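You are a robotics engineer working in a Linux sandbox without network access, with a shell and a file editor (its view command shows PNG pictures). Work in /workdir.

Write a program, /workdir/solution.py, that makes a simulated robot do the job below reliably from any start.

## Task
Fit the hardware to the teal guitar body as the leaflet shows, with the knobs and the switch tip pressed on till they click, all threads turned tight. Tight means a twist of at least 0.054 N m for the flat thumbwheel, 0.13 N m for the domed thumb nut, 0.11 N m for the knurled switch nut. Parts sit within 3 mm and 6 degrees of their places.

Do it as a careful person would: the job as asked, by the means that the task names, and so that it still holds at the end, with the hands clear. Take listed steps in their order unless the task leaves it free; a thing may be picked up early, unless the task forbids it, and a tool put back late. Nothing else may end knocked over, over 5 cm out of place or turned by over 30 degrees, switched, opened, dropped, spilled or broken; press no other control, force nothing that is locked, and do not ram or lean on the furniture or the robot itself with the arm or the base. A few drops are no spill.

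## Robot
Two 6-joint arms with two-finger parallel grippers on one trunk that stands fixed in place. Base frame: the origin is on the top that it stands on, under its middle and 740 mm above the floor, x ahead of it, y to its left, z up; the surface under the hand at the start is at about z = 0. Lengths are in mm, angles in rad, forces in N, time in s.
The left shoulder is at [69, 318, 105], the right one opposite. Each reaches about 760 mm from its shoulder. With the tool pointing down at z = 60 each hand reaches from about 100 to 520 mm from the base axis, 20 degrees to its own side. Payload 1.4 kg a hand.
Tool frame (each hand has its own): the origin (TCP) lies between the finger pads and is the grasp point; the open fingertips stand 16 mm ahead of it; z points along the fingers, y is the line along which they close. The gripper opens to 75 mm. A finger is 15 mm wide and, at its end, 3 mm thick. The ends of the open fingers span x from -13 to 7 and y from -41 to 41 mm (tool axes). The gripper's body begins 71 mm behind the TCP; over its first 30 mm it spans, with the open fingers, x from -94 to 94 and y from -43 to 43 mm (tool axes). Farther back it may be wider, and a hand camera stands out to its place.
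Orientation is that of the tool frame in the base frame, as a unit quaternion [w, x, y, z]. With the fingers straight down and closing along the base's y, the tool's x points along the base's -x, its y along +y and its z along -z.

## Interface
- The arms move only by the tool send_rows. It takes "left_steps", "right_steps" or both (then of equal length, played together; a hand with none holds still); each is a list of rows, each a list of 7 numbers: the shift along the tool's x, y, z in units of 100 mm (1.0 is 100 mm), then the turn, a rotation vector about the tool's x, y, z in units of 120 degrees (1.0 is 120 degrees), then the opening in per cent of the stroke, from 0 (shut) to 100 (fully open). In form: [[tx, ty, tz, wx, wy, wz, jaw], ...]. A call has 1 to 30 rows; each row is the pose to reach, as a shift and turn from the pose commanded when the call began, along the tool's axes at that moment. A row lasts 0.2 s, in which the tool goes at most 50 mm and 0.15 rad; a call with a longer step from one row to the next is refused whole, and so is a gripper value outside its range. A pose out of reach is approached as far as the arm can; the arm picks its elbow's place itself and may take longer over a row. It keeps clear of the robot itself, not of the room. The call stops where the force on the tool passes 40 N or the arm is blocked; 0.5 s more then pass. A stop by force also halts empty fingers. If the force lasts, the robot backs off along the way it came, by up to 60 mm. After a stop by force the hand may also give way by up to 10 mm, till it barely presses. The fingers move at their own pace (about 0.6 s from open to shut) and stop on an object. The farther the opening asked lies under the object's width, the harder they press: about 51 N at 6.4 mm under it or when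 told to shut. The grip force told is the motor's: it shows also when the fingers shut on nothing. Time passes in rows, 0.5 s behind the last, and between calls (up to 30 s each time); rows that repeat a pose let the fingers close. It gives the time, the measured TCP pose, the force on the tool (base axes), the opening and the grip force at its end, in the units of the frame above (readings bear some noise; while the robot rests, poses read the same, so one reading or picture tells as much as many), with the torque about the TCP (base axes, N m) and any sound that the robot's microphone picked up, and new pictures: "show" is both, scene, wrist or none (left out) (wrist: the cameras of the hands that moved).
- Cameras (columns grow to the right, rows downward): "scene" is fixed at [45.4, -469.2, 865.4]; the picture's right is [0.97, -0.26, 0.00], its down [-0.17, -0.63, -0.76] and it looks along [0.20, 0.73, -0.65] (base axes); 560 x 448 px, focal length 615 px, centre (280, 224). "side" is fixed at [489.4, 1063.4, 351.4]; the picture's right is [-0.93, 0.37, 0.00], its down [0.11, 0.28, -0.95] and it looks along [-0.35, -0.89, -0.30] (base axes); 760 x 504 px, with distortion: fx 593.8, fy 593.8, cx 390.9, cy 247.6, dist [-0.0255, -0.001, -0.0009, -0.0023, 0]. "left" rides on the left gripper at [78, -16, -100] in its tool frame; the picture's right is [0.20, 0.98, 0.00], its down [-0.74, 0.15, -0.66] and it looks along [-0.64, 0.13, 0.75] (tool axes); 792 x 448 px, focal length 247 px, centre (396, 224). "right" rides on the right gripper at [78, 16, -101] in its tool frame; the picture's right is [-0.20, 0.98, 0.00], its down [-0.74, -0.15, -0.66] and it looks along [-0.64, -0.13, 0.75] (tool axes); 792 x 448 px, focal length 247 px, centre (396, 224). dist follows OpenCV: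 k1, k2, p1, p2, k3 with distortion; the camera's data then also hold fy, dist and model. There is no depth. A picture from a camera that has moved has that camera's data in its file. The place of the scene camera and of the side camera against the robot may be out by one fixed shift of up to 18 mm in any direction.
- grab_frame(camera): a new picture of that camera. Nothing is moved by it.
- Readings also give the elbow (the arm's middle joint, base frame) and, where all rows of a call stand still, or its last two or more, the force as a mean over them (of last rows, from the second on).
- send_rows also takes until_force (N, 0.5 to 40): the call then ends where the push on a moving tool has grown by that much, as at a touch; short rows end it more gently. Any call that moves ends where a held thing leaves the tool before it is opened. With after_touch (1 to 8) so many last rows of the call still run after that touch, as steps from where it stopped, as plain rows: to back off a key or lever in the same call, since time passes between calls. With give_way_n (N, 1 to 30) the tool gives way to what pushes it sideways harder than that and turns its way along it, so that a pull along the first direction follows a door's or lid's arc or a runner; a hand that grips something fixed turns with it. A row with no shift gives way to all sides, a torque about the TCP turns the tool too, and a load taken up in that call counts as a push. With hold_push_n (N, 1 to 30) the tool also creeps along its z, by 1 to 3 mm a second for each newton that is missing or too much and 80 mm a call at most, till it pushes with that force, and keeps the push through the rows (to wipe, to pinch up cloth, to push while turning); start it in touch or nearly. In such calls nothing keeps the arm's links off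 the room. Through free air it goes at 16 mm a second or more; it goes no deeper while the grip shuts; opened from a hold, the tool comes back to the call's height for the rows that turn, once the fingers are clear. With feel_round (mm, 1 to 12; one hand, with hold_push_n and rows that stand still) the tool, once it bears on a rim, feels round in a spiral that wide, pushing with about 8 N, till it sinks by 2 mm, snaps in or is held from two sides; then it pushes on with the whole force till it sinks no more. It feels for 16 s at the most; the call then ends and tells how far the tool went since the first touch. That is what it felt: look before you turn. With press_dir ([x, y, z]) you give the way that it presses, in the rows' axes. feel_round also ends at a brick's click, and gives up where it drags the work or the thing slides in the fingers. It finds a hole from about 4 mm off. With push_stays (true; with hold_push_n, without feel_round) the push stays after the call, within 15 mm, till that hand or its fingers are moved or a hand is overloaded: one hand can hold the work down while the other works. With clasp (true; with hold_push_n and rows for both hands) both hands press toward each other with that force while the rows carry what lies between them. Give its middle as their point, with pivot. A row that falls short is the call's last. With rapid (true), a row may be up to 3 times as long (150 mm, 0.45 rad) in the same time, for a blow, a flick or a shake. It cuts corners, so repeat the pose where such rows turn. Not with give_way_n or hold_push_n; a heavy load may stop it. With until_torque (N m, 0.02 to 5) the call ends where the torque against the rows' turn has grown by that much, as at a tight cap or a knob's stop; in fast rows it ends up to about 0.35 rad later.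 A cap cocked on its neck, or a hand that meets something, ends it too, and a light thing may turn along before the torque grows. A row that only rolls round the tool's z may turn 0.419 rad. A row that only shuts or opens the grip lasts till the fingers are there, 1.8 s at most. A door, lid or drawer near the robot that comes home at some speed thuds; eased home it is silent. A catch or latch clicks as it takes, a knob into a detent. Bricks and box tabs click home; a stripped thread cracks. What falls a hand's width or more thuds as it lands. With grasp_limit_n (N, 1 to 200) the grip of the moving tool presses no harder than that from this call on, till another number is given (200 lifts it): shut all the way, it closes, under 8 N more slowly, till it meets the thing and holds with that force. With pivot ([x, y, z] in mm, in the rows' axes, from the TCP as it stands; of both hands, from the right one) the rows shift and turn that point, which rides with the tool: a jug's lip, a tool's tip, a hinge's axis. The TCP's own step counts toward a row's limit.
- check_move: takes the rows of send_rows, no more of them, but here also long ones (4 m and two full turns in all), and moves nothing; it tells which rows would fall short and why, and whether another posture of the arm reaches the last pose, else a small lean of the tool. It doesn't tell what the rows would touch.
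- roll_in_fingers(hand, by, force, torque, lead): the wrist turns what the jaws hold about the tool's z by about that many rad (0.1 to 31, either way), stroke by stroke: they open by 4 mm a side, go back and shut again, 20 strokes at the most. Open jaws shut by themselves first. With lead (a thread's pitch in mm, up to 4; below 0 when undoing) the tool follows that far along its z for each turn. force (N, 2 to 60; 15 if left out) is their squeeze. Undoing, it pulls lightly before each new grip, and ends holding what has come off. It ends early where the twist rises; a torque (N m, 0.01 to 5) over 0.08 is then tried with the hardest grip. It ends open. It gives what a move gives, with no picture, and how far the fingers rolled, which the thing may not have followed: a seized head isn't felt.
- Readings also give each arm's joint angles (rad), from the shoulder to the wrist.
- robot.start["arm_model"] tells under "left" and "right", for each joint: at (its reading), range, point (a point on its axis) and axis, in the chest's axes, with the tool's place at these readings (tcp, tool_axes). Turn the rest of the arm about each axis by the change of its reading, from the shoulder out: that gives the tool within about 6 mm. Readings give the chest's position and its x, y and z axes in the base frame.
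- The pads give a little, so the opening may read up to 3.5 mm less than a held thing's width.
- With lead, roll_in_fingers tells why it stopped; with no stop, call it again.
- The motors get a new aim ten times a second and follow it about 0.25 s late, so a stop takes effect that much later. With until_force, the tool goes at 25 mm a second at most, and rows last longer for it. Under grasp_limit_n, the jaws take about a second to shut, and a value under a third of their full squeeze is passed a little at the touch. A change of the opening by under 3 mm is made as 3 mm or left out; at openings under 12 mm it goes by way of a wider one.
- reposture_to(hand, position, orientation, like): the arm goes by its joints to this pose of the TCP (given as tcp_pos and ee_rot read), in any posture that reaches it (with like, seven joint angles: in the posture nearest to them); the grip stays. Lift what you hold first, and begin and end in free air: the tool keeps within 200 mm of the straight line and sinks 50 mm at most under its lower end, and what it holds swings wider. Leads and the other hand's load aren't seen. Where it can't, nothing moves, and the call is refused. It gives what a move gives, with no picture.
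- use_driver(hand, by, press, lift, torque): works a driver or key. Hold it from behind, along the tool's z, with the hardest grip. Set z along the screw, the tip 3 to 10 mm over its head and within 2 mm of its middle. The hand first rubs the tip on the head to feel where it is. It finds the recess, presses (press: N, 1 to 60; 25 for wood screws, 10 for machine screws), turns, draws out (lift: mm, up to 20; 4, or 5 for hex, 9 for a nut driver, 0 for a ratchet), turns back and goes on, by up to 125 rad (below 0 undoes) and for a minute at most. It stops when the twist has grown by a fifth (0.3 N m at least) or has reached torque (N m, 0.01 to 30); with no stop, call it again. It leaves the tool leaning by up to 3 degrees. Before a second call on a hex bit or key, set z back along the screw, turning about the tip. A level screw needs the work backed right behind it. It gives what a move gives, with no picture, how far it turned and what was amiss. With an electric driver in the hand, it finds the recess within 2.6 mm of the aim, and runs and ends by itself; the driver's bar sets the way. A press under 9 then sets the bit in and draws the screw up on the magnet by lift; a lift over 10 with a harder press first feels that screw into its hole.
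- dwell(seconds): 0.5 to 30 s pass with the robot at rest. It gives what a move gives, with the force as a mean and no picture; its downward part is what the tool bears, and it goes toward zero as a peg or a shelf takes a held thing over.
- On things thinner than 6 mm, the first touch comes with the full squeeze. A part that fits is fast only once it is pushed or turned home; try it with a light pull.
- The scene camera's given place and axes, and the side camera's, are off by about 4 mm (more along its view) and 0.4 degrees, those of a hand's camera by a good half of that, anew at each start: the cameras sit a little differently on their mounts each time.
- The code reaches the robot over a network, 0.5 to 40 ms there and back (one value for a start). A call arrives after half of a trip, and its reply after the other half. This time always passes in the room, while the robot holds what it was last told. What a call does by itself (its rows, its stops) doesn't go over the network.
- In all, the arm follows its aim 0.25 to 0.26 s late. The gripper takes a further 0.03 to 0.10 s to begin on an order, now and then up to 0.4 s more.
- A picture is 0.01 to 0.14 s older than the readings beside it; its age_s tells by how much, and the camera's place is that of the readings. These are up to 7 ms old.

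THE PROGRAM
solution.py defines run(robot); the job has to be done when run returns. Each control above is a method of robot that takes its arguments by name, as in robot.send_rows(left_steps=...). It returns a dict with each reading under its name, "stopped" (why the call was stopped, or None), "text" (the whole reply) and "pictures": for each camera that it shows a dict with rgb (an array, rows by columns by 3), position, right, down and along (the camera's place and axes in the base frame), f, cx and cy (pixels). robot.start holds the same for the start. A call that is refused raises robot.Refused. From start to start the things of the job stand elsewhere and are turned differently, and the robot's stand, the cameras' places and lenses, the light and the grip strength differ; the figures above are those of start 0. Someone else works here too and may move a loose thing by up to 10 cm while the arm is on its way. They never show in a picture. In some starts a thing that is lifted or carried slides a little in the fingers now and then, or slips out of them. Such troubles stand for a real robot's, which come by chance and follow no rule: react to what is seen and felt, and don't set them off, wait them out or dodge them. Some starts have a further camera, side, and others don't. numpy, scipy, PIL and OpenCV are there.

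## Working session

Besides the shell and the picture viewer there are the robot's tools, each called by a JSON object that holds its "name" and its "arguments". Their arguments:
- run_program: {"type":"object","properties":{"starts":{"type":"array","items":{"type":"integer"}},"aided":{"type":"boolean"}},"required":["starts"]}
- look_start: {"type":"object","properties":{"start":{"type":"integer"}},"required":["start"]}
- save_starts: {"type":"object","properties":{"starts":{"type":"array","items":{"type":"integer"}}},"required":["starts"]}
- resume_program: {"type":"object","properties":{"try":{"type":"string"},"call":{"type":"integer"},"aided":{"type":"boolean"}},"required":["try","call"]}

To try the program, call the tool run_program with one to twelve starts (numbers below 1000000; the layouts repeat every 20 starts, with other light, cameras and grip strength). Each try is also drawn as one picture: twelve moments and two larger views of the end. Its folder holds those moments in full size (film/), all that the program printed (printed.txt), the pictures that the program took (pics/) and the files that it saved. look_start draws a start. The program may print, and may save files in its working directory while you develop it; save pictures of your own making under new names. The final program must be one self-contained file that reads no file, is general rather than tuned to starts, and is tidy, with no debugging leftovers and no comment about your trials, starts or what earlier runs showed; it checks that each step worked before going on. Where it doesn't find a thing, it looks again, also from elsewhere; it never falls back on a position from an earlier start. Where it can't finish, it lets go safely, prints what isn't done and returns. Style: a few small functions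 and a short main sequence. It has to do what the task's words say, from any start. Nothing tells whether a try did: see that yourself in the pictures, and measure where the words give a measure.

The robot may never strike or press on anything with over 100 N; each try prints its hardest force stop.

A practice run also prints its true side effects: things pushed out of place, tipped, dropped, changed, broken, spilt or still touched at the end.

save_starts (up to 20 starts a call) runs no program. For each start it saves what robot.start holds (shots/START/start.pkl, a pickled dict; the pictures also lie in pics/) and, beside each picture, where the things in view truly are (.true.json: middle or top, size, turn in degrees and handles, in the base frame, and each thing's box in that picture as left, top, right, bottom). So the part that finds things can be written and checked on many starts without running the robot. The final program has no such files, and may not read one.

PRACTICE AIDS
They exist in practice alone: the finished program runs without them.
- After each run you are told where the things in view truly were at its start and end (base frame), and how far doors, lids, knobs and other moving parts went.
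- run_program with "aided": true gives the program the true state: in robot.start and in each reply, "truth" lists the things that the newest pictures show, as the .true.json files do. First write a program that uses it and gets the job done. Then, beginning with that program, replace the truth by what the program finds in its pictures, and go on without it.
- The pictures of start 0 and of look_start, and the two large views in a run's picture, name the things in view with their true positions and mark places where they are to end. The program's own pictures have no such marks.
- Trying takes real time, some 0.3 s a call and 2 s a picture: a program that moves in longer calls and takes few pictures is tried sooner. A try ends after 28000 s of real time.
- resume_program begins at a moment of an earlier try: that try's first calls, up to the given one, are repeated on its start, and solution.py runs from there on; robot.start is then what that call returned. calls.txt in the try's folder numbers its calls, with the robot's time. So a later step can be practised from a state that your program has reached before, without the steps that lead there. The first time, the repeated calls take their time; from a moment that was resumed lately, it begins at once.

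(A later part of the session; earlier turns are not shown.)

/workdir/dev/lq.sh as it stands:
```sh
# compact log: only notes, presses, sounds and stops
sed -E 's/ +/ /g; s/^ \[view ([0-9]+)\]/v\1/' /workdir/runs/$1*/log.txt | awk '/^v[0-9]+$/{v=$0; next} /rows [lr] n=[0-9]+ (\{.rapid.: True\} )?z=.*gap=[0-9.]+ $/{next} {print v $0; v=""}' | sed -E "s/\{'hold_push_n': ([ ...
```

{"name": "run_program", "arguments": {"starts": [200,201,202,203,204,205,206,207,208,209,210,211]}}

```text
start 200: the program ran to its end; ended at 1382 s after 1166 calls; force stops 0; side effects: none; picture: runs/048_start200/film.png
truly, at the start (base frame, mm): open black pickup middle [230.0, 325.0, 13.0], turned -34.0 degrees; cream pickup ring middle [375.0, 330.0, 4.0], turned 0.0 degrees; covered gold pickup middle [306.0, 317.0, 13.0], turned -7.0 degrees; cream pickup ring middle [455.0, 327.0, 4.0], turned 12.0 degrees; saddle bridge middle [495.0, 496.0, 7.0], turned -2.0 degrees; tailpiece middle [549.0, 496.0, 7.0], turned 5.0 degrees; jack plate middle [441.0, 422.0, 9.0], turned -64.0 degrees; cream switch washer middle [271.0, 415.0, 2.0], turned -67.0 degrees; flat thumbwheel middle [151.0, 505.0, 3.0], turned -61.0 degrees; domed thumb nut middle [251.0, 536.0, 7.0], turned -86.0 degrees; flat thumbwheel middle [210.0, 513.0, 3.0], turned -62.0 degrees; domed thumb nut middle [176.0, 430.0, 7.0], turned -87.0 degrees; black knob middle [294.0, 551.0, 8.0], turned -86.0 degrees; black knob middle [359.0, 473.0, 8.0], turned -71.0 degrees; orange knob middle [288.0, 484.0, 8.0], turned -87.0 degrees; orange knob middle [140.0, 306.0, 8.0], turned -126.0 degrees
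truly, at the end (base frame, mm): open black pickup middle [346.0, -11.0, 42.0], turned -90.0 degrees; cream pickup ring middle [346.0, 64.0, 47.0], turned -90.0 degrees; covered gold pickup middle [345.0, 64.0, 42.0], turned -90.0 degrees; cream pickup ring middle [345.0, -11.0, 47.0], turned 90.0 degrees; saddle bridge middle [346.0, 111.0, 58.0], turned 90.0 degrees; tailpiece middle [345.0, 153.0, 50.0], turned 90.0 degrees; jack plate middle [267.0, 34.0, 40.0], turned -91.0 degrees; cream switch washer middle [417.0, -25.0, 45.0], turned -10.0 degrees; flat thumbwheel middle [309.0, 111.0, 48.0], turned -58.0 degrees; domed thumb nut middle [305.0, 153.0, 63.0], turned 174.0 degrees; flat thumbwheel middle [383.0, 111.0, 48.0], turned -33.0 degrees; domed thumb nut middle [387.0, 153.0, 63.0], turned -155.0 degrees; black knob middle [264.0, 187.0, 52.0], turned -123.0 degrees; black knob middle [230.0, 149.0, 52.0], turned -102.0 degrees; orange knob middle [266.0, 123.0, 52.0], turned -61.0 degrees; orange knob middle [236.0, 91.0, 52.0], turned 120.0 degrees

start 201: the program ran to its end; ended at 1373 s after 1114 calls; force stops 0; side effects: none; picture: runs/048_start201/film.png
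truly, at the start (base frame, mm): open black pickup middle [122.0, 154.0, 13.0], turned -6.0 degrees; cream pickup ring middle [328.0, 217.0, 4.0], turned 0.0 degrees; covered gold pickup middle [240.0, 247.0, 13.0], turned 18.0 degrees; cream pickup ring middle [448.0, 229.0, 4.0], turned -16.0 degrees; saddle bridge middle [413.0, 403.0, 7.0], turned 0.0 degrees; tailpiece middle [463.0, 357.0, 7.0], turned 4.0 degrees; jack plate middle [372.0, 429.0, 9.0], turned -78.0 degrees; cream switch washer middle [313.0, 318.0, 2.0], turned -82.0 degrees; flat thumbwheel middle [155.0, 419.0, 3.0], turned -91.0 degrees; domed thumb nut middle [129.0, 373.0, 7.0], turned -78.0 degrees; flat thumbwheel middle [143.0, 242.0, 3.0], turned -115.0 degrees; domed thumb nut middle [169.0, 370.0, 7.0], turned -89.0 degrees; black knob middle [278.0, 366.0, 8.0], turned -89.0 degrees; black knob middle [416.0, 329.0, 8.0], turned -91.0 degrees; orange knob middle [163.0, 310.0, 8.0], turned -84.0 degrees; orange knob middle [251.0, 318.0, 8.0], turned -100.0 degrees
truly, at the end (base frame, mm): open black pickup middle [345.0, -111.0, 42.0], turned -90.0 degrees; cream pickup ring middle [345.0, -35.0, 47.0], turned 89.0 degrees; covered gold pickup middle [345.0, -35.0, 42.0], turned 90.0 degrees; cream pickup ring middle [345.0, -111.0, 47.0], turned 90.0 degrees; saddle bridge middle [346.0, 11.0, 58.0], turned -90.0 degrees; tailpiece middle [345.0, 52.0, 50.0], turned -90.0 degrees; jack plate middle [268.0, -66.0, 40.0], turned -91.0 degrees; cream switch washer middle [417.0, -125.0, 45.0], turned -79.0 degrees; flat thumbwheel middle [308.0, 11.0, 48.0], turned -112.0 degrees; domed thumb nut middle [386.0, 53.0, 63.0], turned -95.0 degrees; flat thumbwheel middle [382.0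, 11.0, 48.0], turned -42.0 degrees; domed thumb nut middle [304.0, 53.0, 63.0], turned -86.0 degrees; black knob middle [264.0, 87.0, 52.0], turned -55.0 degrees; black knob middle [229.0, 49.0, 52.0], turned -56.0 degrees; orange knob middle [265.0, 23.0, 52.0], turned -84.0 degrees; orange knob middle [235.0, -9.0, 52.0], turned -60.0 degrees

start 202: the program ran to its end; ended at 1807 s after 1520 calls; force stops 0; side effects: none; picture: runs/048_start202/film.png
truly, at the start (base frame, mm): open black pickup middle [107.0, 16.0, 13.0], turned 7.0 degrees; cream pickup ring middle [360.0, 103.0, 4.0], turned 8.0 degrees; covered gold pickup middle [171.0, 132.0, 13.0], turned 35.0 degrees; cream pickup ring middle [467.0, 128.0, 4.0], turned 1.0 degrees; saddle bridge middle [428.0, 312.0, 7.0], turned -10.0 degrees; tailpiece middle [489.0, 291.0, 7.0], turned 19.0 degrees; jack plate middle [369.0, 322.0, 9.0], turned -94.0 degrees; cream switch washer middle [249.0, 95.0, 2.0], turned -99.0 degrees; flat thumbwheel middle [256.0, 293.0, 3.0], turned -124.0 degrees; domed thumb nut middle [173.0, 299.0, 7.0], turned -105.0 degrees; flat thumbwheel middle [128.0, 264.0, 3.0], turned -80.0 degrees; domed thumb nut middle [269.0, 152.0, 7.0], turned -103.0 degrees; black knob middle [378.0, 225.0, 8.0], turned -60.0 degrees; black knob middle [304.0, 303.0, 8.0], turned -90.0 degrees; orange knob middle [125.0, 217.0, 8.0], turned -110.0 degrees; orange knob middle [235.0, 237.0, 8.0], turned -86.0 degrees
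truly, at the end (base frame, mm): open black pickup middle [346.0, -211.0, 42.0], turned -90.0 degrees; cream pickup ring middle [346.0, -135.0, 47.0], turned -90.0 degrees; covered gold pickup middle [345.0, -134.0, 42.0], turned -90.0 degrees; cream pickup ring middle [346.0, -211.0, 47.0], turned -90.0 degrees; saddle bridge middle [346.0, -88.0, 58.0], turned 90.0 degrees; tailpiece middle [346.0, -46.0, 50.0], turned -90.0 degrees; jack plate middle [268.0, -166.0, 40.0], turned -90.0 degrees; cream switch washer middle [418.0, -225.0, 45.0], turned -55.0 degrees; flat thumbwheel middle [308.0, -89.0, 48.0], turned 61.0 degrees; domed thumb nut middle [304.0, -47.0, 63.0], turned 105.0 degrees; flat thumbwheel middle [382.0, -89.0, 48.0], turned -152.0 degrees; domed thumb nut middle [386.0, -47.0, 63.0], turned 113.0 degrees; black knob middle [263.0, -13.0, 52.0], turned 160.0 degrees; black knob middle [229.0, -51.0, 52.0], turned 76.0 degrees; orange knob middle [265.0, -77.0, 52.0], turned 86.0 degrees; orange knob middle [235.0, -109.0, 52.0], turned 111.0 degrees

start 203: the program ran to its end; ended at 1532 s after 1276 calls; force stops 0; side effects: none; picture: runs/048_start203/film.png
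truly, at the start (base frame, mm): open black pickup middle [142.0, 220.0, 13.0], turned -34.0 degrees; cream pickup ring middle [322.0, 298.0, 4.0], turned -11.0 degrees; covered gold pickup middle [234.0, 330.0, 13.0], turned 13.0 degrees; cream pickup ring middle [439.0, 328.0, 4.0], turned 15.0 degrees; saddle bridge middle [433.0, 458.0, 7.0], turned -9.0 degrees; tailpiece middle [511.0, 465.0, 7.0], turned -11.0 degrees; jack plate middle [367.0, 492.0, 9.0], turned -95.0 degrees; cream switch washer middle [322.0, 395.0, 2.0], turned -92.0 degrees; flat thumbwheel middle [266.0, 466.0, 3.0], turned -73.0 degrees; domed thumb nut middle [160.0, 531.0, 7.0], turned -57.0 degrees; flat thumbwheel middle [122.0, 448.0, 3.0], turned -66.0 degrees; domed thumb nut middle [141.0, 359.0, 7.0], turned -73.0 degrees; black knob middle [386.0, 549.0, 8.0], turned -85.0 degrees; black knob middle [322.0, 507.0, 8.0], turned -89.0 degrees; orange knob middle [153.0, 307.0, 8.0], turned -80.0 degrees; orange knob middle [167.0, 416.0, 8.0], turned -72.0 degrees
truly, at the end (base frame, mm): open black pickup middle [345.0, -10.0, 42.0], turned -90.0 degrees; cream pickup ring middle [345.0, 65.0, 47.0], turned -91.0 degrees; covered gold pickup middle [344.0, 65.0, 42.0], turned 90.0 degrees; cream pickup ring middle [346.0, -10.0, 47.0], turned 90.0 degrees; saddle bridge middle [344.0, 112.0, 58.0], turned -90.0 degrees; tailpiece middle [345.0, 154.0, 50.0], turned -90.0 degrees; jack plate middle [266.0, 33.0, 40.0], turned 89.0 degrees; cream switch washer middle [417.0, -24.0, 45.0], turned -73.0 degrees; flat thumbwheel middle [382.0, 111.0, 48.0], turned -21.0 degrees; domed thumb nut middle [386.0, 153.0, 63.0], turned -148.0 degrees; flat thumbwheel middle [308.0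, 111.0, 48.0], turned -71.0 degrees; domed thumb nut middle [304.0, 153.0, 63.0], turned 173.0 degrees; black knob middle [263.0, 187.0, 52.0], turned 158.0 degrees; black knob middle [229.0, 149.0, 52.0], turned 142.0 degrees; orange knob middle [235.0, 91.0, 52.0], turned 61.0 degrees; orange knob middle [265.0, 123.0, 52.0], turned 93.0 degrees

start 204: the program ran to its end; ended at 1505 s after 1358 calls; force stops 0; side effects: none; picture: runs/048_start204/film.png
truly, at the start (base frame, mm): open black pickup middle [138.0, 200.0, 13.0], turned -27.0 degrees; cream pickup ring middle [365.0, 208.0, 4.0], turned -11.0 degrees; covered gold pickup middle [286.0, 235.0, 13.0], turned 19.0 degrees; cream pickup ring middle [453.0, 217.0, 4.0], turned -12.0 degrees; saddle bridge middle [436.0, 411.0, 7.0], turned 3.0 degrees; tailpiece middle [527.0, 359.0, 7.0], turned 19.0 degrees; jack plate middle [387.0, 425.0, 9.0], turned -72.0 degrees; cream switch washer middle [364.0, 296.0, 2.0], turned -95.0 degrees; flat thumbwheel middle [278.0, 389.0, 3.0], turned -93.0 degrees; domed thumb nut middle [148.0, 370.0, 7.0], turned -81.0 degrees; flat thumbwheel middle [133.0, 323.0, 3.0], turned -66.0 degrees; domed thumb nut middle [221.0, 238.0, 7.0], turned -62.0 degrees; black knob middle [198.0, 368.0, 8.0], turned -54.0 degrees; black knob middle [393.0, 343.0, 8.0], turned -93.0 degrees; orange knob middle [211.0, 301.0, 8.0], turned -84.0 degrees; orange knob middle [254.0, 316.0, 8.0], turned -95.0 degrees
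truly, at the end (base frame, mm): open black pickup middle [345.0, -111.0, 42.0], turned 90.0 degrees; cream pickup ring middle [344.0, -111.0, 47.0], turned -90.0 degrees; covered gold pickup middle [344.0, -35.0, 42.0], turned -90.0 degrees; cream pickup ring middle [345.0, -35.0, 47.0], turned -90.0 degrees; saddle bridge middle [346.0, 12.0, 58.0], turned -90.0 degrees; tailpiece middle [345.0, 54.0, 50.0], turned 90.0 degrees; jack plate middle [267.0, -67.0, 40.0], turned -91.0 degrees; cream switch washer middle [417.0, -124.0, 45.0], turned -163.0 degrees; flat thumbwheel middle [308.0, 11.0, 48.0], turned -52.0 degrees; domed thumb nut middle [386.0, 53.0, 63.0], turned -133.0 degrees; flat thumbwheel middle [382.0, 11.0, 48.0], turned 2.0 degrees; domed thumb nut middle [304.0, 53.0, 63.0], turned -50.0 degrees; black knob middle [229.0, 49.0, 52.0], turned -42.0 degrees; black knob middle [263.0, 87.0, 52.0], turned -45.0 degrees; orange knob middle [235.0, -9.0, 52.0], turned -57.0 degrees; orange knob middle [265.0, 23.0, 52.0], turned -56.0 degrees

start 205: the program ran to its end; ended at 1495 s after 1195 calls; force stops 0; side effects: none; picture: runs/048_start205/film.png
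truly, at the start (base frame, mm): open black pickup middle [108.0, 154.0, 13.0], turned 34.0 degrees; cream pickup ring middle [333.0, 285.0, 4.0], turned -3.0 degrees; covered gold pickup middle [187.0, 289.0, 13.0], turned 29.0 degrees; cream pickup ring middle [406.0, 265.0, 4.0], turned 7.0 degrees; saddle bridge middle [438.0, 387.0, 7.0], turned -14.0 degrees; tailpiece middle [526.0, 447.0, 7.0], turned 8.0 degrees; jack plate middle [376.0, 452.0, 9.0], turned -89.0 degrees; cream switch washer middle [282.0, 370.0, 2.0], turned -106.0 degrees; flat thumbwheel middle [144.0, 460.0, 3.0], turned -117.0 degrees; domed thumb nut middle [153.0, 393.0, 7.0], turned -58.0 degrees; flat thumbwheel middle [226.0, 421.0, 3.0], turned -77.0 degrees; domed thumb nut middle [279.0, 303.0, 7.0], turned -102.0 degrees; black knob middle [236.0, 465.0, 8.0], turned -94.0 degrees; black knob middle [294.0, 462.0, 8.0], turned -126.0 degrees; orange knob middle [229.0, 369.0, 8.0], turned -93.0 degrees; orange knob middle [269.0, 241.0, 8.0], turned -95.0 degrees
truly, at the end (base frame, mm): open black pickup middle [345.0, -61.0, 42.0], turned -90.0 degrees; cream pickup ring middle [345.0, 14.0, 47.0], turned -91.0 degrees; covered gold pickup middle [345.0, 14.0, 42.0], turned 90.0 degrees; cream pickup ring middle [344.0, -61.0, 47.0], turned -90.0 degrees; saddle bridge middle [345.0, 60.0, 58.0], turned -90.0 degrees; tailpiece middle [346.0, 102.0, 50.0], turned -90.0 degrees; jack plate middle [267.0, -18.0, 40.0], turned 89.0 degrees; cream switch washer middle [417.0, -75.0, 45.0], turned -158.0 degrees; flat thumbwheel middle [308.0, 60.0, 48.0], turned 40.0 degrees; domed thumb nut middle [304.0, 102.0, 63.0], turned -144.0 degrees; flat thumbwheel middle [382.0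, 60.0, 48.0], turned 138.0 degrees; domed thumb nut middle [386.0, 102.0, 63.0], turned -115.0 degrees; black knob middle [229.0, 99.0, 52.0], turned -88.0 degrees; black knob middle [264.0, 137.0, 52.0], turned -117.0 degrees; orange knob middle [235.0, 41.0, 52.0], turned 89.0 degrees; orange knob middle [265.0, 73.0, 52.0], turned -31.0 degrees

start 206: the program ran to its end; ended at 1738 s after 1367 calls; force stops 0; side effects: none; picture: runs/048_start206/film.png
truly, at the start (base frame, mm): open black pickup middle [134.0, 38.0, 13.0], turned 11.0 degrees; cream pickup ring middle [382.0, 134.0, 4.0], turned -2.0 degrees; covered gold pickup middle [283.0, 89.0, 13.0], turned 14.0 degrees; cream pickup ring middle [456.0, 107.0, 4.0], turned 6.0 degrees; saddle bridge middle [423.0, 253.0, 7.0], turned 2.0 degrees; tailpiece middle [479.0, 303.0, 7.0], turned -15.0 degrees; jack plate middle [374.0, 326.0, 9.0], turned -106.0 degrees; cream switch washer middle [320.0, 164.0, 2.0], turned -96.0 degrees; flat thumbwheel middle [267.0, 346.0, 3.0], turned -105.0 degrees; domed thumb nut middle [385.0, 261.0, 7.0], turned -90.0 degrees; flat thumbwheel middle [270.0, 180.0, 3.0], turned -92.0 degrees; domed thumb nut middle [147.0, 215.0, 7.0], turned -120.0 degrees; black knob middle [245.0, 266.0, 8.0], turned -122.0 degrees; black knob middle [297.0, 296.0, 8.0], turned -70.0 degrees; orange knob middle [102.0, 135.0, 8.0], turned -68.0 degrees; orange knob middle [201.0, 192.0, 8.0], turned -74.0 degrees
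truly, at the end (base frame, mm): open black pickup middle [344.0, -211.0, 42.0], turned -90.0 degrees; cream pickup ring middle [344.0, -136.0, 47.0], turned -90.0 degrees; covered gold pickup middle [345.0, -135.0, 42.0], turned -90.0 degrees; cream pickup ring middle [344.0, -211.0, 47.0], turned -90.0 degrees; saddle bridge middle [345.0, -89.0, 58.0], turned -91.0 degrees; tailpiece middle [344.0, -48.0, 50.0], turned -90.0 degrees; jack plate middle [266.0, -168.0, 40.0], turned 90.0 degrees; cream switch washer middle [417.0, -225.0, 45.0], turned -54.0 degrees; flat thumbwheel middle [308.0, -89.0, 48.0], turned -12.0 degrees; domed thumb nut middle [386.0, -47.0, 63.0], turned 123.0 degrees; flat thumbwheel middle [382.0, -89.0, 48.0], turned 63.0 degrees; domed thumb nut middle [304.0, -47.0, 63.0], turned 133.0 degrees; black knob middle [263.0, -13.0, 52.0], turned -60.0 degrees; black knob middle [229.0, -51.0, 52.0], turned -15.0 degrees; orange knob middle [265.0, -77.0, 52.0], turned -180.0 degrees; orange knob middle [235.0, -109.0, 52.0], turned -27.0 degrees

start 207: the program ran to its end; ended at 1639 s after 1263 calls; force stops 0; side effects: none; picture: runs/048_start207/film.png
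truly, at the start (base frame, mm): open black pickup middle [119.0, 60.0, 13.0], turned -32.0 degrees; cream pickup ring middle [383.0, 137.0, 4.0], turned 7.0 degrees; covered gold pickup middle [255.0, 149.0, 13.0], turned -24.0 degrees; cream pickup ring middle [462.0, 114.0, 4.0], turned 2.0 degrees; saddle bridge middle [482.0, 302.0, 7.0], turned -30.0 degrees; tailpiece middle [569.0, 272.0, 7.0], turned 11.0 degrees; jack plate middle [390.0, 272.0, 9.0], turned -87.0 degrees; cream switch washer middle [328.0, 217.0, 2.0], turned -90.0 degrees; flat thumbwheel middle [253.0, 331.0, 3.0], turned -107.0 degrees; domed thumb nut middle [168.0, 255.0, 7.0], turned -61.0 degrees; flat thumbwheel middle [202.0, 299.0, 3.0], turned -114.0 degrees; domed thumb nut middle [325.0, 159.0, 7.0], turned -80.0 degrees; black knob middle [248.0, 282.0, 8.0], turned -88.0 degrees; black knob middle [313.0, 270.0, 8.0], turned -74.0 degrees; orange knob middle [84.0, 152.0, 8.0], turned -88.0 degrees; orange knob middle [218.0, 227.0, 8.0], turned -96.0 degrees
truly, at the end (base frame, mm): open black pickup middle [344.0, -211.0, 42.0], turned -90.0 degrees; cream pickup ring middle [345.0, -135.0, 47.0], turned -90.0 degrees; covered gold pickup middle [345.0, -135.0, 42.0], turned 90.0 degrees; cream pickup ring middle [344.0, -211.0, 47.0], turned -90.0 degrees; saddle bridge middle [344.0, -89.0, 58.0], turned 89.0 degrees; tailpiece middle [345.0, -47.0, 50.0], turned 91.0 degrees; jack plate middle [267.0, -167.0, 40.0], turned -91.0 degrees; cream switch washer middle [416.0, -225.0, 45.0], turned -35.0 degrees; flat thumbwheel middle [382.0, -89.0, 48.0], turned 128.0 degrees; domed thumb nut middle [304.0, -47.0, 63.0], turned 136.0 degrees; flat thumbwheel middle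 [308.0, -89.0, 48.0], turned -90.0 degrees; domed thumb nut middle [386.0, -47.0, 63.0], turned -140.0 degrees; black knob middle [229.0, -51.0, 52.0], turned -42.0 degrees; black knob middle [263.0, -13.0, 52.0], turned -51.0 degrees; orange knob middle [265.0, -77.0, 52.0], turned 24.0 degrees; orange knob middle [235.0, -109.0, 52.0], turned -27.0 degrees

start 208: the program ran to its end; ended at 1354 s after 1186 calls; force stops 0; side effects: none; picture: runs/048_start208/film.png
truly, at the start (base frame, mm): open black pickup middle [143.0, 205.0, 13.0], turned -3.0 degrees; cream pickup ring middle [354.0, 305.0, 4.0], turned 15.0 degrees; covered gold pickup middle [258.0, 329.0, 13.0], turned 18.0 degrees; cream pickup ring middle [443.0, 316.0, 4.0], turned -22.0 degrees; saddle bridge middle [449.0, 461.0, 7.0], turned -30.0 degrees; tailpiece middle [525.0, 463.0, 7.0], turned 6.0 degrees; jack plate middle [375.0, 499.0, 9.0], turned -82.0 degrees; cream switch washer middle [207.0, 442.0, 2.0], turned -106.0 degrees; flat thumbwheel middle [199.0, 515.0, 3.0], turned -82.0 degrees; domed thumb nut middle [258.0, 517.0, 7.0], turned -88.0 degrees; flat thumbwheel middle [147.0, 434.0, 3.0], turned -83.0 degrees; domed thumb nut middle [270.0, 476.0, 7.0], turned -83.0 degrees; black knob middle [302.0, 520.0, 8.0], turned -82.0 degrees; black knob middle [330.0, 469.0, 8.0], turned -91.0 degrees; orange knob middle [99.0, 410.0, 8.0], turned -62.0 degrees; orange knob middle [178.0, 347.0, 8.0], turned -63.0 degrees
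truly, at the end (base frame, mm): open black pickup middle [346.0, -11.0, 42.0], turned 89.0 degrees; cream pickup ring middle [346.0, 64.0, 47.0], turned 90.0 degrees; covered gold pickup middle [345.0, 65.0, 42.0], turned 90.0 degrees; cream pickup ring middle [345.0, -12.0, 47.0], turned -91.0 degrees; saddle bridge middle [347.0, 110.0, 58.0], turned -90.0 degrees; tailpiece middle [347.0, 153.0, 50.0], turned -90.0 degrees; jack plate middle [267.0, 32.0, 40.0], turned 89.0 degrees; cream switch washer middle [418.0, -25.0, 45.0], turned -44.0 degrees; flat thumbwheel middle [383.0, 111.0, 48.0], turned -54.0 degrees; domed thumb nut middle [387.0, 153.0, 63.0], turned -178.0 degrees; flat thumbwheel middle [309.0, 111.0, 48.0], turned -88.0 degrees; domed thumb nut middle [305.0, 153.0, 63.0], turned -127.0 degrees; black knob middle [230.0, 149.0, 52.0], turned -142.0 degrees; black knob middle [264.0, 187.0, 52.0], turned -110.0 degrees; orange knob middle [266.0, 123.0, 52.0], turned -56.0 degrees; orange knob middle [236.0, 91.0, 52.0], turned -72.0 degrees

start 209: the program ran to its end; ended at 1608 s after 1241 calls; force stops 0; side effects: none; picture: runs/048_start209/film.png
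truly, at the start (base frame, mm): open black pickup middle [149.0, 83.0, 13.0], turned -11.0 degrees; cream pickup ring middle [379.0, 99.0, 4.0], turned 4.0 degrees; covered gold pickup middle [280.0, 122.0, 13.0], turned -31.0 degrees; cream pickup ring middle [456.0, 161.0, 4.0], turned 3.0 degrees; saddle bridge middle [520.0, 275.0, 7.0], turned 0.0 degrees; tailpiece middle [463.0, 274.0, 7.0], turned 1.0 degrees; jack plate middle [391.0, 293.0, 9.0], turned -83.0 degrees; cream switch washer middle [334.0, 228.0, 2.0], turned -85.0 degrees; flat thumbwheel middle [280.0, 283.0, 3.0], turned -116.0 degrees; domed thumb nut middle [174.0, 315.0, 7.0], turned -70.0 degrees; flat thumbwheel middle [137.0, 228.0, 3.0], turned -94.0 degrees; domed thumb nut middle [211.0, 169.0, 7.0], turned -122.0 degrees; black knob middle [285.0, 342.0, 8.0], turned -77.0 degrees; black knob middle [385.0, 223.0, 8.0], turned -110.0 degrees; orange knob middle [216.0, 249.0, 8.0], turned -109.0 degrees; orange knob middle [274.0, 205.0, 8.0], turned -91.0 degrees
truly, at the end (base frame, mm): open black pickup middle [344.0, -211.0, 42.0], turned -90.0 degrees; cream pickup ring middle [346.0, -135.0, 47.0], turned 90.0 degrees; covered gold pickup middle [345.0, -135.0, 42.0], turned -90.0 degrees; cream pickup ring middle [344.0, -211.0, 47.0], turned 90.0 degrees; saddle bridge middle [344.0, -89.0, 58.0], turned -91.0 degrees; tailpiece middle [345.0, -48.0, 50.0], turned -90.0 degrees; jack plate middle [267.0, -168.0, 40.0], turned 89.0 degrees; cream switch washer middle [417.0, -225.0, 45.0], turned -106.0 degrees; flat thumbwheel middle [308.0, -89.0, 48.0], turned -38.0 degrees; domed thumb nut middle [304.0, -47.0, 63.0], turned -115.0 degrees; flat thumbwheel middle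 [382.0, -89.0, 48.0], turned 135.0 degrees; domed thumb nut middle [386.0, -47.0, 63.0], turned -124.0 degrees; black knob middle [229.0, -51.0, 52.0], turned 87.0 degrees; black knob middle [263.0, -13.0, 52.0], turned -43.0 degrees; orange knob middle [235.0, -109.0, 52.0], turned 74.0 degrees; orange knob middle [265.0, -77.0, 52.0], turned -17.0 degrees

start 210: the program ran to its end; ended at 1420 s after 1212 calls; force stops 0; side effects: none; picture: runs/048_start210/film.png
truly, at the start (base frame, mm): open black pickup middle [137.0, 215.0, 13.0], turned 4.0 degrees; cream pickup ring middle [383.0, 333.0, 4.0], turned 6.0 degrees; covered gold pickup middle [312.0, 300.0, 13.0], turned -6.0 degrees; cream pickup ring middle [469.0, 323.0, 4.0], turned -4.0 degrees; saddle bridge middle [421.0, 445.0, 7.0], turned 5.0 degrees; tailpiece middle [474.0, 486.0, 7.0], turned 15.0 degrees; jack plate middle [374.0, 470.0, 9.0], turned -89.0 degrees; cream switch washer middle [243.0, 319.0, 2.0], turned -87.0 degrees; flat thumbwheel middle [126.0, 519.0, 3.0], turned -52.0 degrees; domed thumb nut middle [170.0, 530.0, 7.0], turned -94.0 degrees; flat thumbwheel middle [127.0, 467.0, 3.0], turned -58.0 degrees; domed thumb nut middle [298.0, 371.0, 7.0], turned -106.0 degrees; black knob middle [272.0, 468.0, 8.0], turned -123.0 degrees; black knob middle [321.0, 479.0, 8.0], turned -88.0 degrees; orange knob middle [143.0, 336.0, 8.0], turned -83.0 degrees; orange knob middle [238.0, 410.0, 8.0], turned -111.0 degrees
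truly, at the end (base frame, mm): open black pickup middle [345.0, -11.0, 42.0], turned 90.0 degrees; cream pickup ring middle [345.0, 64.0, 47.0], turned -90.0 degrees; covered gold pickup middle [345.0, 64.0, 42.0], turned -90.0 degrees; cream pickup ring middle [345.0, -12.0, 47.0], turned -90.0 degrees; saddle bridge middle [346.0, 111.0, 58.0], turned -90.0 degrees; tailpiece middle [346.0, 153.0, 50.0], turned -91.0 degrees; jack plate middle [267.0, 32.0, 40.0], turned 89.0 degrees; cream switch washer middle [417.0, -25.0, 45.0], turned -143.0 degrees; flat thumbwheel middle [382.0, 111.0, 48.0], turned -57.0 degrees; domed thumb nut middle [387.0, 153.0, 63.0], turned 178.0 degrees; flat thumbwheel middle [308.0, 111.0, 48.0], turned -52.0 degrees; domed thumb nut middle [305.0, 153.0, 63.0], turned -151.0 degrees; black knob middle [230.0, 149.0, 52.0], turned -128.0 degrees; black knob middle [264.0, 187.0, 52.0], turned -85.0 degrees; orange knob middle [266.0, 123.0, 52.0], turned 26.0 degrees; orange knob middle [235.0, 91.0, 52.0], turned -89.0 degrees

start 211: the program ran to its end; ended at 1348 s after 1104 calls; force stops 0; side effects: none; picture: runs/048_start211/film.png
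truly, at the start (base frame, mm): open black pickup middle [213.0, 333.0, 13.0], turned 26.0 degrees; cream pickup ring middle [377.0, 315.0, 4.0], turned -13.0 degrees; covered gold pickup middle [297.0, 314.0, 13.0], turned 6.0 degrees; cream pickup ring middle [466.0, 359.0, 4.0], turned 4.0 degrees; saddle bridge middle [479.0, 500.0, 7.0], turned -24.0 degrees; tailpiece middle [543.0, 452.0, 7.0], turned -6.0 degrees; jack plate middle [392.0, 505.0, 9.0], turned -75.0 degrees; cream switch washer middle [347.0, 434.0, 2.0], turned -85.0 degrees; flat thumbwheel middle [169.0, 519.0, 3.0], turned -117.0 degrees; domed thumb nut middle [272.0, 524.0, 7.0], turned -111.0 degrees; flat thumbwheel middle [231.0, 464.0, 3.0], turned -73.0 degrees; domed thumb nut middle [174.0, 439.0, 7.0], turned -95.0 degrees; black knob middle [272.0, 485.0, 8.0], turned -88.0 degrees; black knob middle [320.0, 504.0, 8.0], turned -113.0 degrees; orange knob middle [114.0, 403.0, 8.0], turned -106.0 degrees; orange knob middle [280.0, 434.0, 8.0], turned -102.0 degrees
truly, at the end (base frame, mm): open black pickup middle [366.0, -33.0, 42.0], turned 103.0 degrees; cream pickup ring middle [350.0, 40.0, 47.0], turned -77.0 degrees; covered gold pickup middle [350.0, 41.0, 42.0], turned 102.0 degrees; cream pickup ring middle [365.0, -34.0, 47.0], turned -77.0 degrees; saddle bridge middle [341.0, 86.0, 58.0], turned -78.0 degrees; tailpiece middle [332.0, 126.0, 50.0], turned 102.0 degrees; jack plate middle [281.0, -7.0, 40.0], turned 101.0 degrees; cream switch washer middle [439.0, -30.0, 45.0], turned -25.0 degrees; flat thumbwheel middle [376.0, 94.0, 48.0], turned -90.0 degrees; domed thumb nut middle [371.0, 136.0, 63.0], turned 170.0 degrees; flat thumbwheel middle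 [304.0, 78.0, 48.0], turned -23.0 degrees; domed thumb nut middle [291.0, 118.0, 63.0], turned -157.0 degrees; black knob middle [219.0, 98.0, 52.0], turned -112.0 degrees; black knob middle [244.0, 143.0, 52.0], turned -149.0 degrees; orange knob middle [259.0, 81.0, 52.0], turned 34.0 degrees; orange knob middle [237.0, 43.0, 52.0], turned -98.0 degrees
```

```bash
cd /workdir/dev; for s in 211 202 206; do echo "=== $s"; cat ../runs/048_start$s/printed.txt; bash sm.sh 048_start$s; done
```

```text
=== 211

40:65 0 jack plate l0 . AT(-1.2 -0.2 -1.2) AT(-0.7 -0.6 -0.5) AT(-0.6 -0.1 -7.8) sits 0.96@-11.4 
83:118 1 gold pickup l0 . AT(0.9 -0.7 -4.6) sits 0.94@-11.3 
108:151 2 black pickup l0 . AT(0.5 -0.5 -5.8) sits 0.83@-12.9 
133:184 3 washer l0 . AT(0.7 -0.4 10.5) AT(-0.8 -1.4 10.7) AT(0.2 0.3 5.0) sits 0.85@0.2 
175:233 4 thumbwheel l0 . AT(0.6 -0.7 22.8) AT(0.5 0.2 21.0) tight@1086 sits 0.73@2.2 
236:308 5 thumbwheel l0 . AT(0.9 -0.6 22.9) AT(0.4 -0.8 22.8) AT(0.3 0.0 17.2) tight@1085 sits 0.74@2.1 
304:390 6 ring l0 . AT(0.3 -0.4 4.2) sits 0.94@0.8 
328:420 7 ring l0 . AT(0.4 -0.3 2.9) sits 0.95@0.6 
352:451 8 switch nut l12.0 . AT(-0.4 0.1 10.1) pull(9.55>9.68) BODY [391 the place of the switch nut is out of reach] r12.0 sits 0.85@10.0 sits 0.92@9.5 sits 0.91@9.4 tight@1681 sits 0.92@5.1 
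449:570 9 tailpiece l0 . . AT(0.7 -0.5 14.2) sits 0.89@1.5 
480:627 10 bridge l0 . AT(0.6 -0.9 17.2) sits 0.84@9.0 
504:658 11 switch tip r0 . AT(-0.3 -0.5 20.6) snap sits 0.91@16.2 
534:694 12 domed nut l0 . AT(0.4 0.1 20.4) pull(19.49>19.52) tight@2053 sits 0.82@15.3 
608:787 13 domed nut l0 . AT(0.6 0.0 20.1) pull(19.89>19.92) tight@2061 sits 0.79@15.2 
680:877 14 orange knob l0 . AT(0.4 0.1 4.8) snap sits 0.97@1.0 
711:911 15 orange knob l0 . . AT(1.2 -1.3 12.4) AT(0.2 -0.2 5.8) snap sits 0.95@1.3 
759:1017 16 black knob l0 . AT(-0.1 -0.2 6.8) snap sits 0.86@1.4 
792:1052 17 black knob l0 . AT(0.3 -1.2 12.5) AT(0.9 -0.9 12.5) AT(0.7 0.3 3.3) snap sits 0.87@2.3
=== 202

41:66 0 jack plate r0 . . AT(-0.7 0.1 -0.5) AT(0.8 -0.5 -5.9) sits 0.97@-11.2 
81:133 1 gold pickup r0 . noland noland noland noland v53 dropped [(0, 166.0, 142.0, 4.0, 0.51), (90, 170.0, 140.0, 1.0, 0.66), (0, 165.0, 145.0, 3.0, 0.5 [101 the fingers do not get round the gold pickup] r0 . noland noland noland noland v63 dropped [(0, 165.0, 144.0, 3.0, 0.57), (0, 166.0, 143.0, 4.0, 0.56), (0, 164.0, 146.0, 3.0, 0.53 [122 the fingers do not get round the gold pickup] r0 moved-1,-12 . AT(0.7 0.3 -7.3) sits 0.93@-12.1 
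154:283 2 black pickup r0 . . AT(0.4 0.1 -8.0) sits 0.87@-11.8 
185:348 3 washer r0 . AT(0.9 -0.7 10.9) AT(0.5 0.9 2.6) sits 0.85@1.1 
221:394 4 thumbwheel l0 . AT(-0.7 -0.3 14.4) tight@1095 sits 0.86@2.4 
278:462 5 thumbwheel r0 . . AT(0.2 -0.1 16.9) tight@1089 sits 0.71@2.7 
344:674 6 ring r0 . . AT(0.7 -0.3 1.0) sits 0.96@1.2 
372:729 7 ring r0 . . AT(0.4 0.4 2.5) sits 0.97@0.8 
402:786 8 switch nut r0 . . AT(0.8 0.6 9.8) pull(9.79>10.06) tight@2058 sits 0.90@5.1 
482:903 9 tailpiece r0 . . AT(0.9 0.4 14.9) sits 0.88@1.2 
513:959 10 bridge r0 . . AT(1.6 0.5 24.0) AT(0.8 1.6 23.8) AT(-0.1 0.1 15.7) sits 0.82@7.3 
560:1034 11 switch tip r0 . AT(-0.2 0.7 23.9) snap sits 0.95@17.4 
594:1074 12 domed nut r0 . . AT(-0.1 0.0 20.0) pull(19.63>19.77) tight@2051 sits 0.78@14.7 
682:1203 13 domed nut r0 . AT(1.0 0.7 20.4) pull(19.73>19.73) tight@2080 sits 0.84@16.0 
762:1302 14 orange knob l0 . AT(0.6 -0.2 6.2) snap sits 0.96@1.6 
795:1338 15 orange knob l0 . AT(0.3 -0.7 6.6) sits 0.95@3.1 [832 the orange knob is not home] l0 sits 0.96@2.5 snap sits 0.97@1.7 
852:1402 16 black knob l0 . AT(1.0 -2.1 12.8) AT(0.7 -1.5 12.8) AT(-0.3 -0.1 5.0) snap sits 0.91@1.0 
899:1456 17 black knob l0 . AT(-0.4 -1.2 12.5) AT(1.1 -2.1 12.6) AT(-0.3 -1.4 12.4) AT(0.3 -0.2 5.3) snap sits 0.88@1.0
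=== 206

38:66 0 jack plate r0 . . AT(0.3 0.3 -7.2) sits 0.97@-12.6 
70:125 1 gold pickup r0 . AT(-0.2 -0.7 -0.9) AT(-0.9 0.1 -0.5) AT(1.0 -0.3 -8.3) sits 0.95@-13.3 
111:177 2 black pickup r0 . AT(0.4 0.6 -7.0) sits 0.87@-12.8 
136:210 3 washer r0 . . AT(-0.4 0.7 3.8) sits 0.87@0.7 
167:266 4 thumbwheel r0 . . AT(0.7 0.7 23.0) AT(-0.2 -0.7 18.9) tight@1086 sits 0.55@2.8 sits 0.85@1.7 
241:369 5 thumbwheel r0 . . AT(-0.5 -0.2 15.1) tight@1089 sits 0.70@2.6 
303:460 6 ring r0 . . AT(0.3 -0.4 4.5) sits 0.96@0.5 
333:516 7 ring r0 . [340 the left hand stopped in row 4 (left hand): the held thing l] v126 dropped [(0, 143.0, 0.0, 2.0, 0.95), (0, 145.0, 1.0, 1.0, 0.95), (0, 145.0, 1.0, 1.0, 0.95), (0 r0 . AT(-0.1 -0.1 2.1) sits 0.97@0.5 
366:581 8 switch nut r0 . . AT(0.3 0.1 9.7) pull(9.82>9.77) tight@2059 sits 0.89@5.0 
449:700 9 tailpiece r0 . . AT(-0.1 -0.7 13.8) sits 0.85@0.4 
480:755 10 bridge r0 . [489 the left hand stopped in row 2 (left hand): the held thing l] v174 dropped [(0, 432.0, 242.0, 3.0, 0.94), (0, 431.0, 243.0, 3.0, 0.94), (0, 431.0, 241.0, 3.0, 0.9 r0 . . AT(-0.3 -0.1 15.3) sits 0.83@8.5 
523:838 11 switch tip r0 . AT(0.0 0.3 22.6) snap sits 0.91@17.1 
552:871 12 domed nut r0 . . AT(0.2 0.3 20.4) pull(19.79>19.85) tight@2062 sits 0.75@15.2 
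635:994 13 domed nut r12.0 . . AT(0.4 -0.6 20.1) pull(19.81>19.85) tight@2064 sits 0.83@15.1 
720:1114 14 orange knob l0 . [731 the orange knob slid in the fingers] l0 . [747 the orange knob slid in the fingers] l0 . AT(0.3 0.1 4.6) snap sits 0.97@1.3 
782:1207 15 orange knob l0 . AT(-0.8 -0.2 13.2) AT(0.9 0.1 3.6) sits 0.96@3.2 [825 the orange knob is not home] l0 sits 0.95@2.9 snap sits 0.97@1.5 
847:1276 16 black knob l0 . AT(1.2 -0.8 13.3) AT(-0.9 0.6 13.6) AT(-0.1 -0.5 4.1) snap sits 0.91@1.0 
894:1330 17 black knob l0 . AT(0.0 0.5 4.2) snap sits 0.87@1.8
```

```bash
cd /workdir/dev; for s in 200 201 203 204 205 207 208 209 210; do echo "=== $s"; cat ../runs/048_start$s/printed.txt; bash sm.sh 048_start$s | grep -E "\[|dropped|moved|thud|crack|noland|BODY|Error|Lost"; done
```

```text
=== 200
284:372 7 ring l0 v109 dropped [(0, 371.0, 333.0, -1.0, 0.96), (0, 372.0, 333.0, -0.0, 0.96), (0, 371.0, 333.0, 0.0, 0 [287 the ring is no longer where it was] l0 . AT(0.3 0.6 1.3) sits 0.95@0.9 
=== 201
=== 203
66:98 1 gold pickup l0 . [74 the left hand stopped in row 2 (left hand): the held thing l] v45 dropped [(0, 244.0, 319.0, 1.0, 0.91), (0, 244.0, 319.0, 1.0, 0.91), (0, 244.0, 318.0, 1.0, 0.91 l0 . AT(-0.0 -0.2 -8.7) sits 0.94@-12.3 
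132:241 3 washer r0 . v71 dropped [(0, 186.0, -59.0, 1.0, 0.95), (0, 186.0, -57.0, 1.0, 0.95), (0, 184.0, -59.0, 1.0, 0.95 [143 the washer is no longer where it was] r0 . AT(0.2 0.1 5.0) sits 0.85@0.7 
=== 204
=== 205
394:568 8 switch nut r12.0 . . AT(-0.1 0.0 10.6) pull(9.99>10.03) [435 the switch nut came off] r12.0 sits 0.87@9.9 sits 0.94@8.7 sits 0.95@8.4 tight@1614 sits 0.93@5.3 
796:1089 16 black knob l0 . [814 the body is not seen clearly] l0 . AT(-0.7 -1.1 5.2) snap sits 0.91@0.5 
=== 207
=== 208
392:534 9 tailpiece l0 . [400 the left hand stopped in row 4 (left hand): the held thing l] v140 dropped [(0, 524.0, 475.0, 1.0, 0.93), (0, 524.0, 473.0, 1.0, 0.93), (0, 524.0, 473.0, 2.0, 0.9 l0 . . AT(1.3 0.0 14.6) sits 0.89@1.6 
=== 209
=== 210
99:139 2 black pickup l0 . . [116 the left hand stopped in row 3 (left hand): the held thing l] v59 dropped [(0, 172.0, 34.0, 3.0, 0.85), (0, 174.0, 33.0, 4.0, 0.84), (0, 174.0, 34.0, 3.0, 0.84),  l0 . AT(0.9 1.1 -8.8) sits 0.85@-12.8 
```

```bash
cd /workdir/dev; sed -n 352,415p /tmp/048_start211.txt | cut -c1-260; grep -n "CHECKPOINT 451" -A75 ../runs/048_start211/log.txt | tail -42 | cut -c1-260
```

```text
CHECKPOINT 451 8 switch nut 
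 arm left 12.0
 cpu 0.9
v128 spot [388.34 415.6 0.58 0. -0.01 69.7 ] score 0.96 moved [3.41 0.93] 0
 #461 t=573.9 rows l n=5 push3 z=20.8 Fz=4.6 gap=33.2 
v129 part [387.46 414.75 0.76 0. -0. 69.76] like 0.90
 landed True [ 1.41 -0.08]
v130 held [-1.41 0. -0.99] [-1.05 -0.1 -1.07 -0.07 12.16 -0.65] like 0.96 sup 1.00
CHECKPOINT 465 8 switch nut held
 ease 0.15729994012705184 24
v131 body [338.82 64.87 43.63 -0.09 -0.35 0.16] edges 341 sup 0.83
 held [-1.05 -0.1 -1.07] [-1.04 -0.17 -1.07 -0.07 12.16 -0.65] like 0.96 sup 1.00
v132 body [337.28 64.67 43.9 -0.13 -0.3 0.03] edges 329 sup 0.85
 held [-1.04 -0.17 -1.07] [-1.05 -0.21 -1.07 -0.07 12.16 -0.65] like 0.94 sup 1.00
v133 body [337.44 64.63 43.32 -0.14 -0.26 -0.07] edges 333 sup 0.87
 held [-1.04 -0.17 -1.07] [-0.96 -0.19 -1.09 -0.07 12.16 -0.65] like 0.90 sup 1.00
 off [-0.35 -0.19 -0.16 0.2 0.12 0.02]
 #477 t=591.4 rows l n=4 push4 z=75.2 Fz=1.6 gap=18.3 
v134 body [338.01 65.24 43.44 -0.04 -0.35 0. ] edges 338 sup 0.86
 AT [0. 0.] [-0.37 0.09 10.11]
 #479 t=596.0 rows l n=19 push3 z=74.2 Fz=5.3 gap=18.3 
v135 body [337.18 64.45 41.67 -0.25 -0.15 0.06] edges 196 sup 0.88
v136 body [337.85 64.22 43.44 -0.35 -0.32 0.13] edges 184 sup 0.85
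 pull [0.18 0.14 9.55] [0.18 0.48 9.68]
v137 body [338.89 66.55 43.23 0.08 -0.31 0.35] edges 455 sup 0.82
 off [-4.53 -2.02 4.43]
 off [-2.64 -2.01 -0.28]
 off [0.82 1.67 0.13]
 #489 t=608.0 rows l n=12 twist z=70.8 Fz=3.0 gap=18.5 
 turned 189.305255511224 189.305255511224 [-0.51, -0.46, 0.07] [ 0.95 -3.58 7.52 -14.76 -6.92 -136.59]
v138 body [340.75 64.89 43.63 0.28 -0.28 0.39] edges 442 sup 0.82
 off [-1.39 1.97 2.65]
 off [ 2.34 -4.47 -0.82]
 off [ 1.04 -4.63 -0.21]
 #497 t=621.2 rows l n=12 twist z=69.6 Fz=0.1 gap=18.3 left hand out of reach, approached as far as the arm can: row 12 (row 12: joint 4 at its end (1 is at the shoulder)
 turned 185.00807204774281 374.3133275589668 [-0.53, -0.71, 0.09] [ -1.65 -3.46 6.15 -14.39 -6.77 -132.37]
v139 body [341.25 63.7 43.64 0.12 -0.01 0.37] edges 38 sup 0.07
 BODY [341.2 43.13 43.95 0.04 0.03 13.34] edges 413 sup 0.79
 cpu 1.0
TROUBLE the place of the switch nut is out of reach
 arm right 12.0
 cpu 1.6
v140 body [341.3 41.77 42.49 0.09 0.13 12.7 ] edges 341 sup 0.83
 sits [[ 0.74 0.84 0.84 0.85]
 [ 4.46 9.32 9.69 10.03]]
v141 body [341.87 42.24 42.93 -0.1 -0.18 12.6 ] edges 465 sup 0.85
 sits [[0.57 0.9 0.91 0.92]
 [3.65 8.47 8.92 9.47]]
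v142 body [342.97 40.94 42.7 0. 0.15 12.35] edges 311 sup 0.91
 sits [[0.87 0.91 0.91 0.91]
 [7.23 8.37 8.93 9.37]]
v143 body [340.26 41.67 42.74 0. 0.1 12.97] edges 286 sup 0.80
v144 body [341.55 41.01 43.93 0.07 -0.1 12.71] edges 243 sup 0.85
v145 body [342.13 40.14 43.62 0.1 0.04 12.51] edges 239 sup 0.83
 off [ 0.29 -0.44 -0.99 -0.05 0.05 0.01]
v146 body [341.38 40.53 43.93 0.01 0.05 12.65] edges 236 sup 0.86
 off [-1.1 0.37 -0.11]
 #524 t=663.2 rows r n=14 twist z=67.1 Fz=-0.8 gap=18.7 
 turned 223.68272321907338 223.68272321907338 [0.2, -0.3, 0.03] [ -0.9 1.29 4.69 -9.32 -8.89 -88.42]
v147 body [341.34 40.24 43.61 -0. 0.06 12.64] edges 238 sup 0.87
 off [-2.77 0.71 0.95]
 off [-0.93 -0.11 -0.46]
 #530 t=673.5 rows r n=14 twist z=67.8 Fz=-0.3 gap=18.7 
 turned 222.5941034083248 446.2768266273982 [-0.13, 0.0, 0.08] [ -0.77 2.97 6.02 -8.9 -9.3 -87.53]
780-  #474 t=588.6 rows l n=4  z=81.7 Fz=-1.4 gap=18.3 
781-  [view 133]
782-    body [337.44  64.63  43.32  -0.14  -0.26  -0.07] edges 333 sup 0.87
783-    held [-1.04 -0.17 -1.07] [-0.96 -0.19 -1.09 -0.07 12.16 -0.65] like 0.90 sup 1.00
784-  #476 t=590.1 rows l n=3  z=79.8 Fz=-0.4 gap=18.3 
785-    off [-0.35 -0.19 -0.16  0.2   0.12  0.02]
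786-  #477 t=591.4 rows l n=4 {'hold_push_n': 4} z=75.2 Fz=1.6 gap=18.3 
787-  [view 134]
788-    body [338.01  65.24  43.44  -0.04  -0.35   0.  ] edges 338 sup 0.86
789-    AT [0. 0.] [-0.37  0.09 10.11]
790-  #479 t=596.0 rows l n=19 {'hold_push_n': 3} z=74.2 Fz=5.3 gap=18.3 
791-  [view 135]
792-    body [337.18  64.45  41.67  -0.25  -0.15   0.06] edges 196 sup 0.88
793-  #481 t=597.5 rows l n=4  z=75.2 Fz=0.7 gap=18.3 
794-  [view 136]
795-    body [337.85  64.22  43.44  -0.35  -0.32   0.13] edges 184 sup 0.85
796-    pull [0.18 0.14 9.55] [0.18 0.48 9.68]
797-  #483 t=598.6 rows l n=1  z=69.3 Fz=-2.3 gap=30.4 
798-  #484 t=601.2 rows l n=10 {'rapid': True} z=74.1 Fz=1.7 gap=30.4 
799-  [view 137]
800-    body [338.89  66.55  43.23   0.08  -0.31   0.35] edges 455 sup 0.82
801-    off [-4.53 -2.02  4.43]
802-  #486 t=603.0 rows l n=5  z=70.0 Fz=2.7 gap=30.1 
803-    off [-2.64 -2.01 -0.28]
804-  #487 t=604.1 rows l n=3  z=70.5 Fz=-2.6 gap=30.4 
805-    off [0.82 1.67 0.13]
806-  #488 t=605.0 rows l n=1  z=71.2 Fz=0.9 gap=18.5 
807-  #489 t=608.0 rows l n=12 {'rapid': True, 'until_torque': 0.22600000000000003} z=70.8 Fz=3.0 gap=18.5 
808-    turned 189.305255511224 189.305255511224 [-0.51, -0.46, 0.07] [   0.95   -3.58    7.52  -14.76   -6.92 -136.59]
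809-  #490 t=609.0 rows l n=1  z=70.0 Fz=0.0 gap=30.4 
810-  #491 t=612.1 rows l n=13 {'rapid': True} z=72.6 Fz=1.5 gap=30.4 
811-  [view 138]
812-    body [340.75  64.89  43.63   0.28  -0.28   0.39] edges 442 sup 0.82
813-    off [-1.39  1.97  2.65]
814-  #493 t=613.5 rows l n=3  z=69.9 Fz=-1.1 gap=30.4 
815-    off [ 2.34 -4.47 -0.82]
816-  #494 t=614.8 rows l n=4  z=70.0 Fz=-0.1 gap=30.4 
817-    off [ 1.04 -4.63 -0.21]
818-  #495 t=616.2 rows l n=4  z=68.4 Fz=-3.8 gap=30.4 
819-  #496 t=617.1 rows l n=1  z=69.2 Fz=0.2 gap=18.3 
820-  #497 t=621.2 rows l n=12 {'rapid': True, 'until_torque': 0.22600000000000003} z=69.6 Fz=0.1 gap=18.3 left hand out of reach, approached as far as the arm can: row 12 (row 12: joint 4 at its end (1 is at the shoulder); short by 2.0 mm and 0.07 rad)
821-    turned 185.00807204774281 374.3133275589668 [-0.53, -0.71, 0.09] [  -1.65   -3.46    6.15  -14.39   -6.77 -132.37]
```

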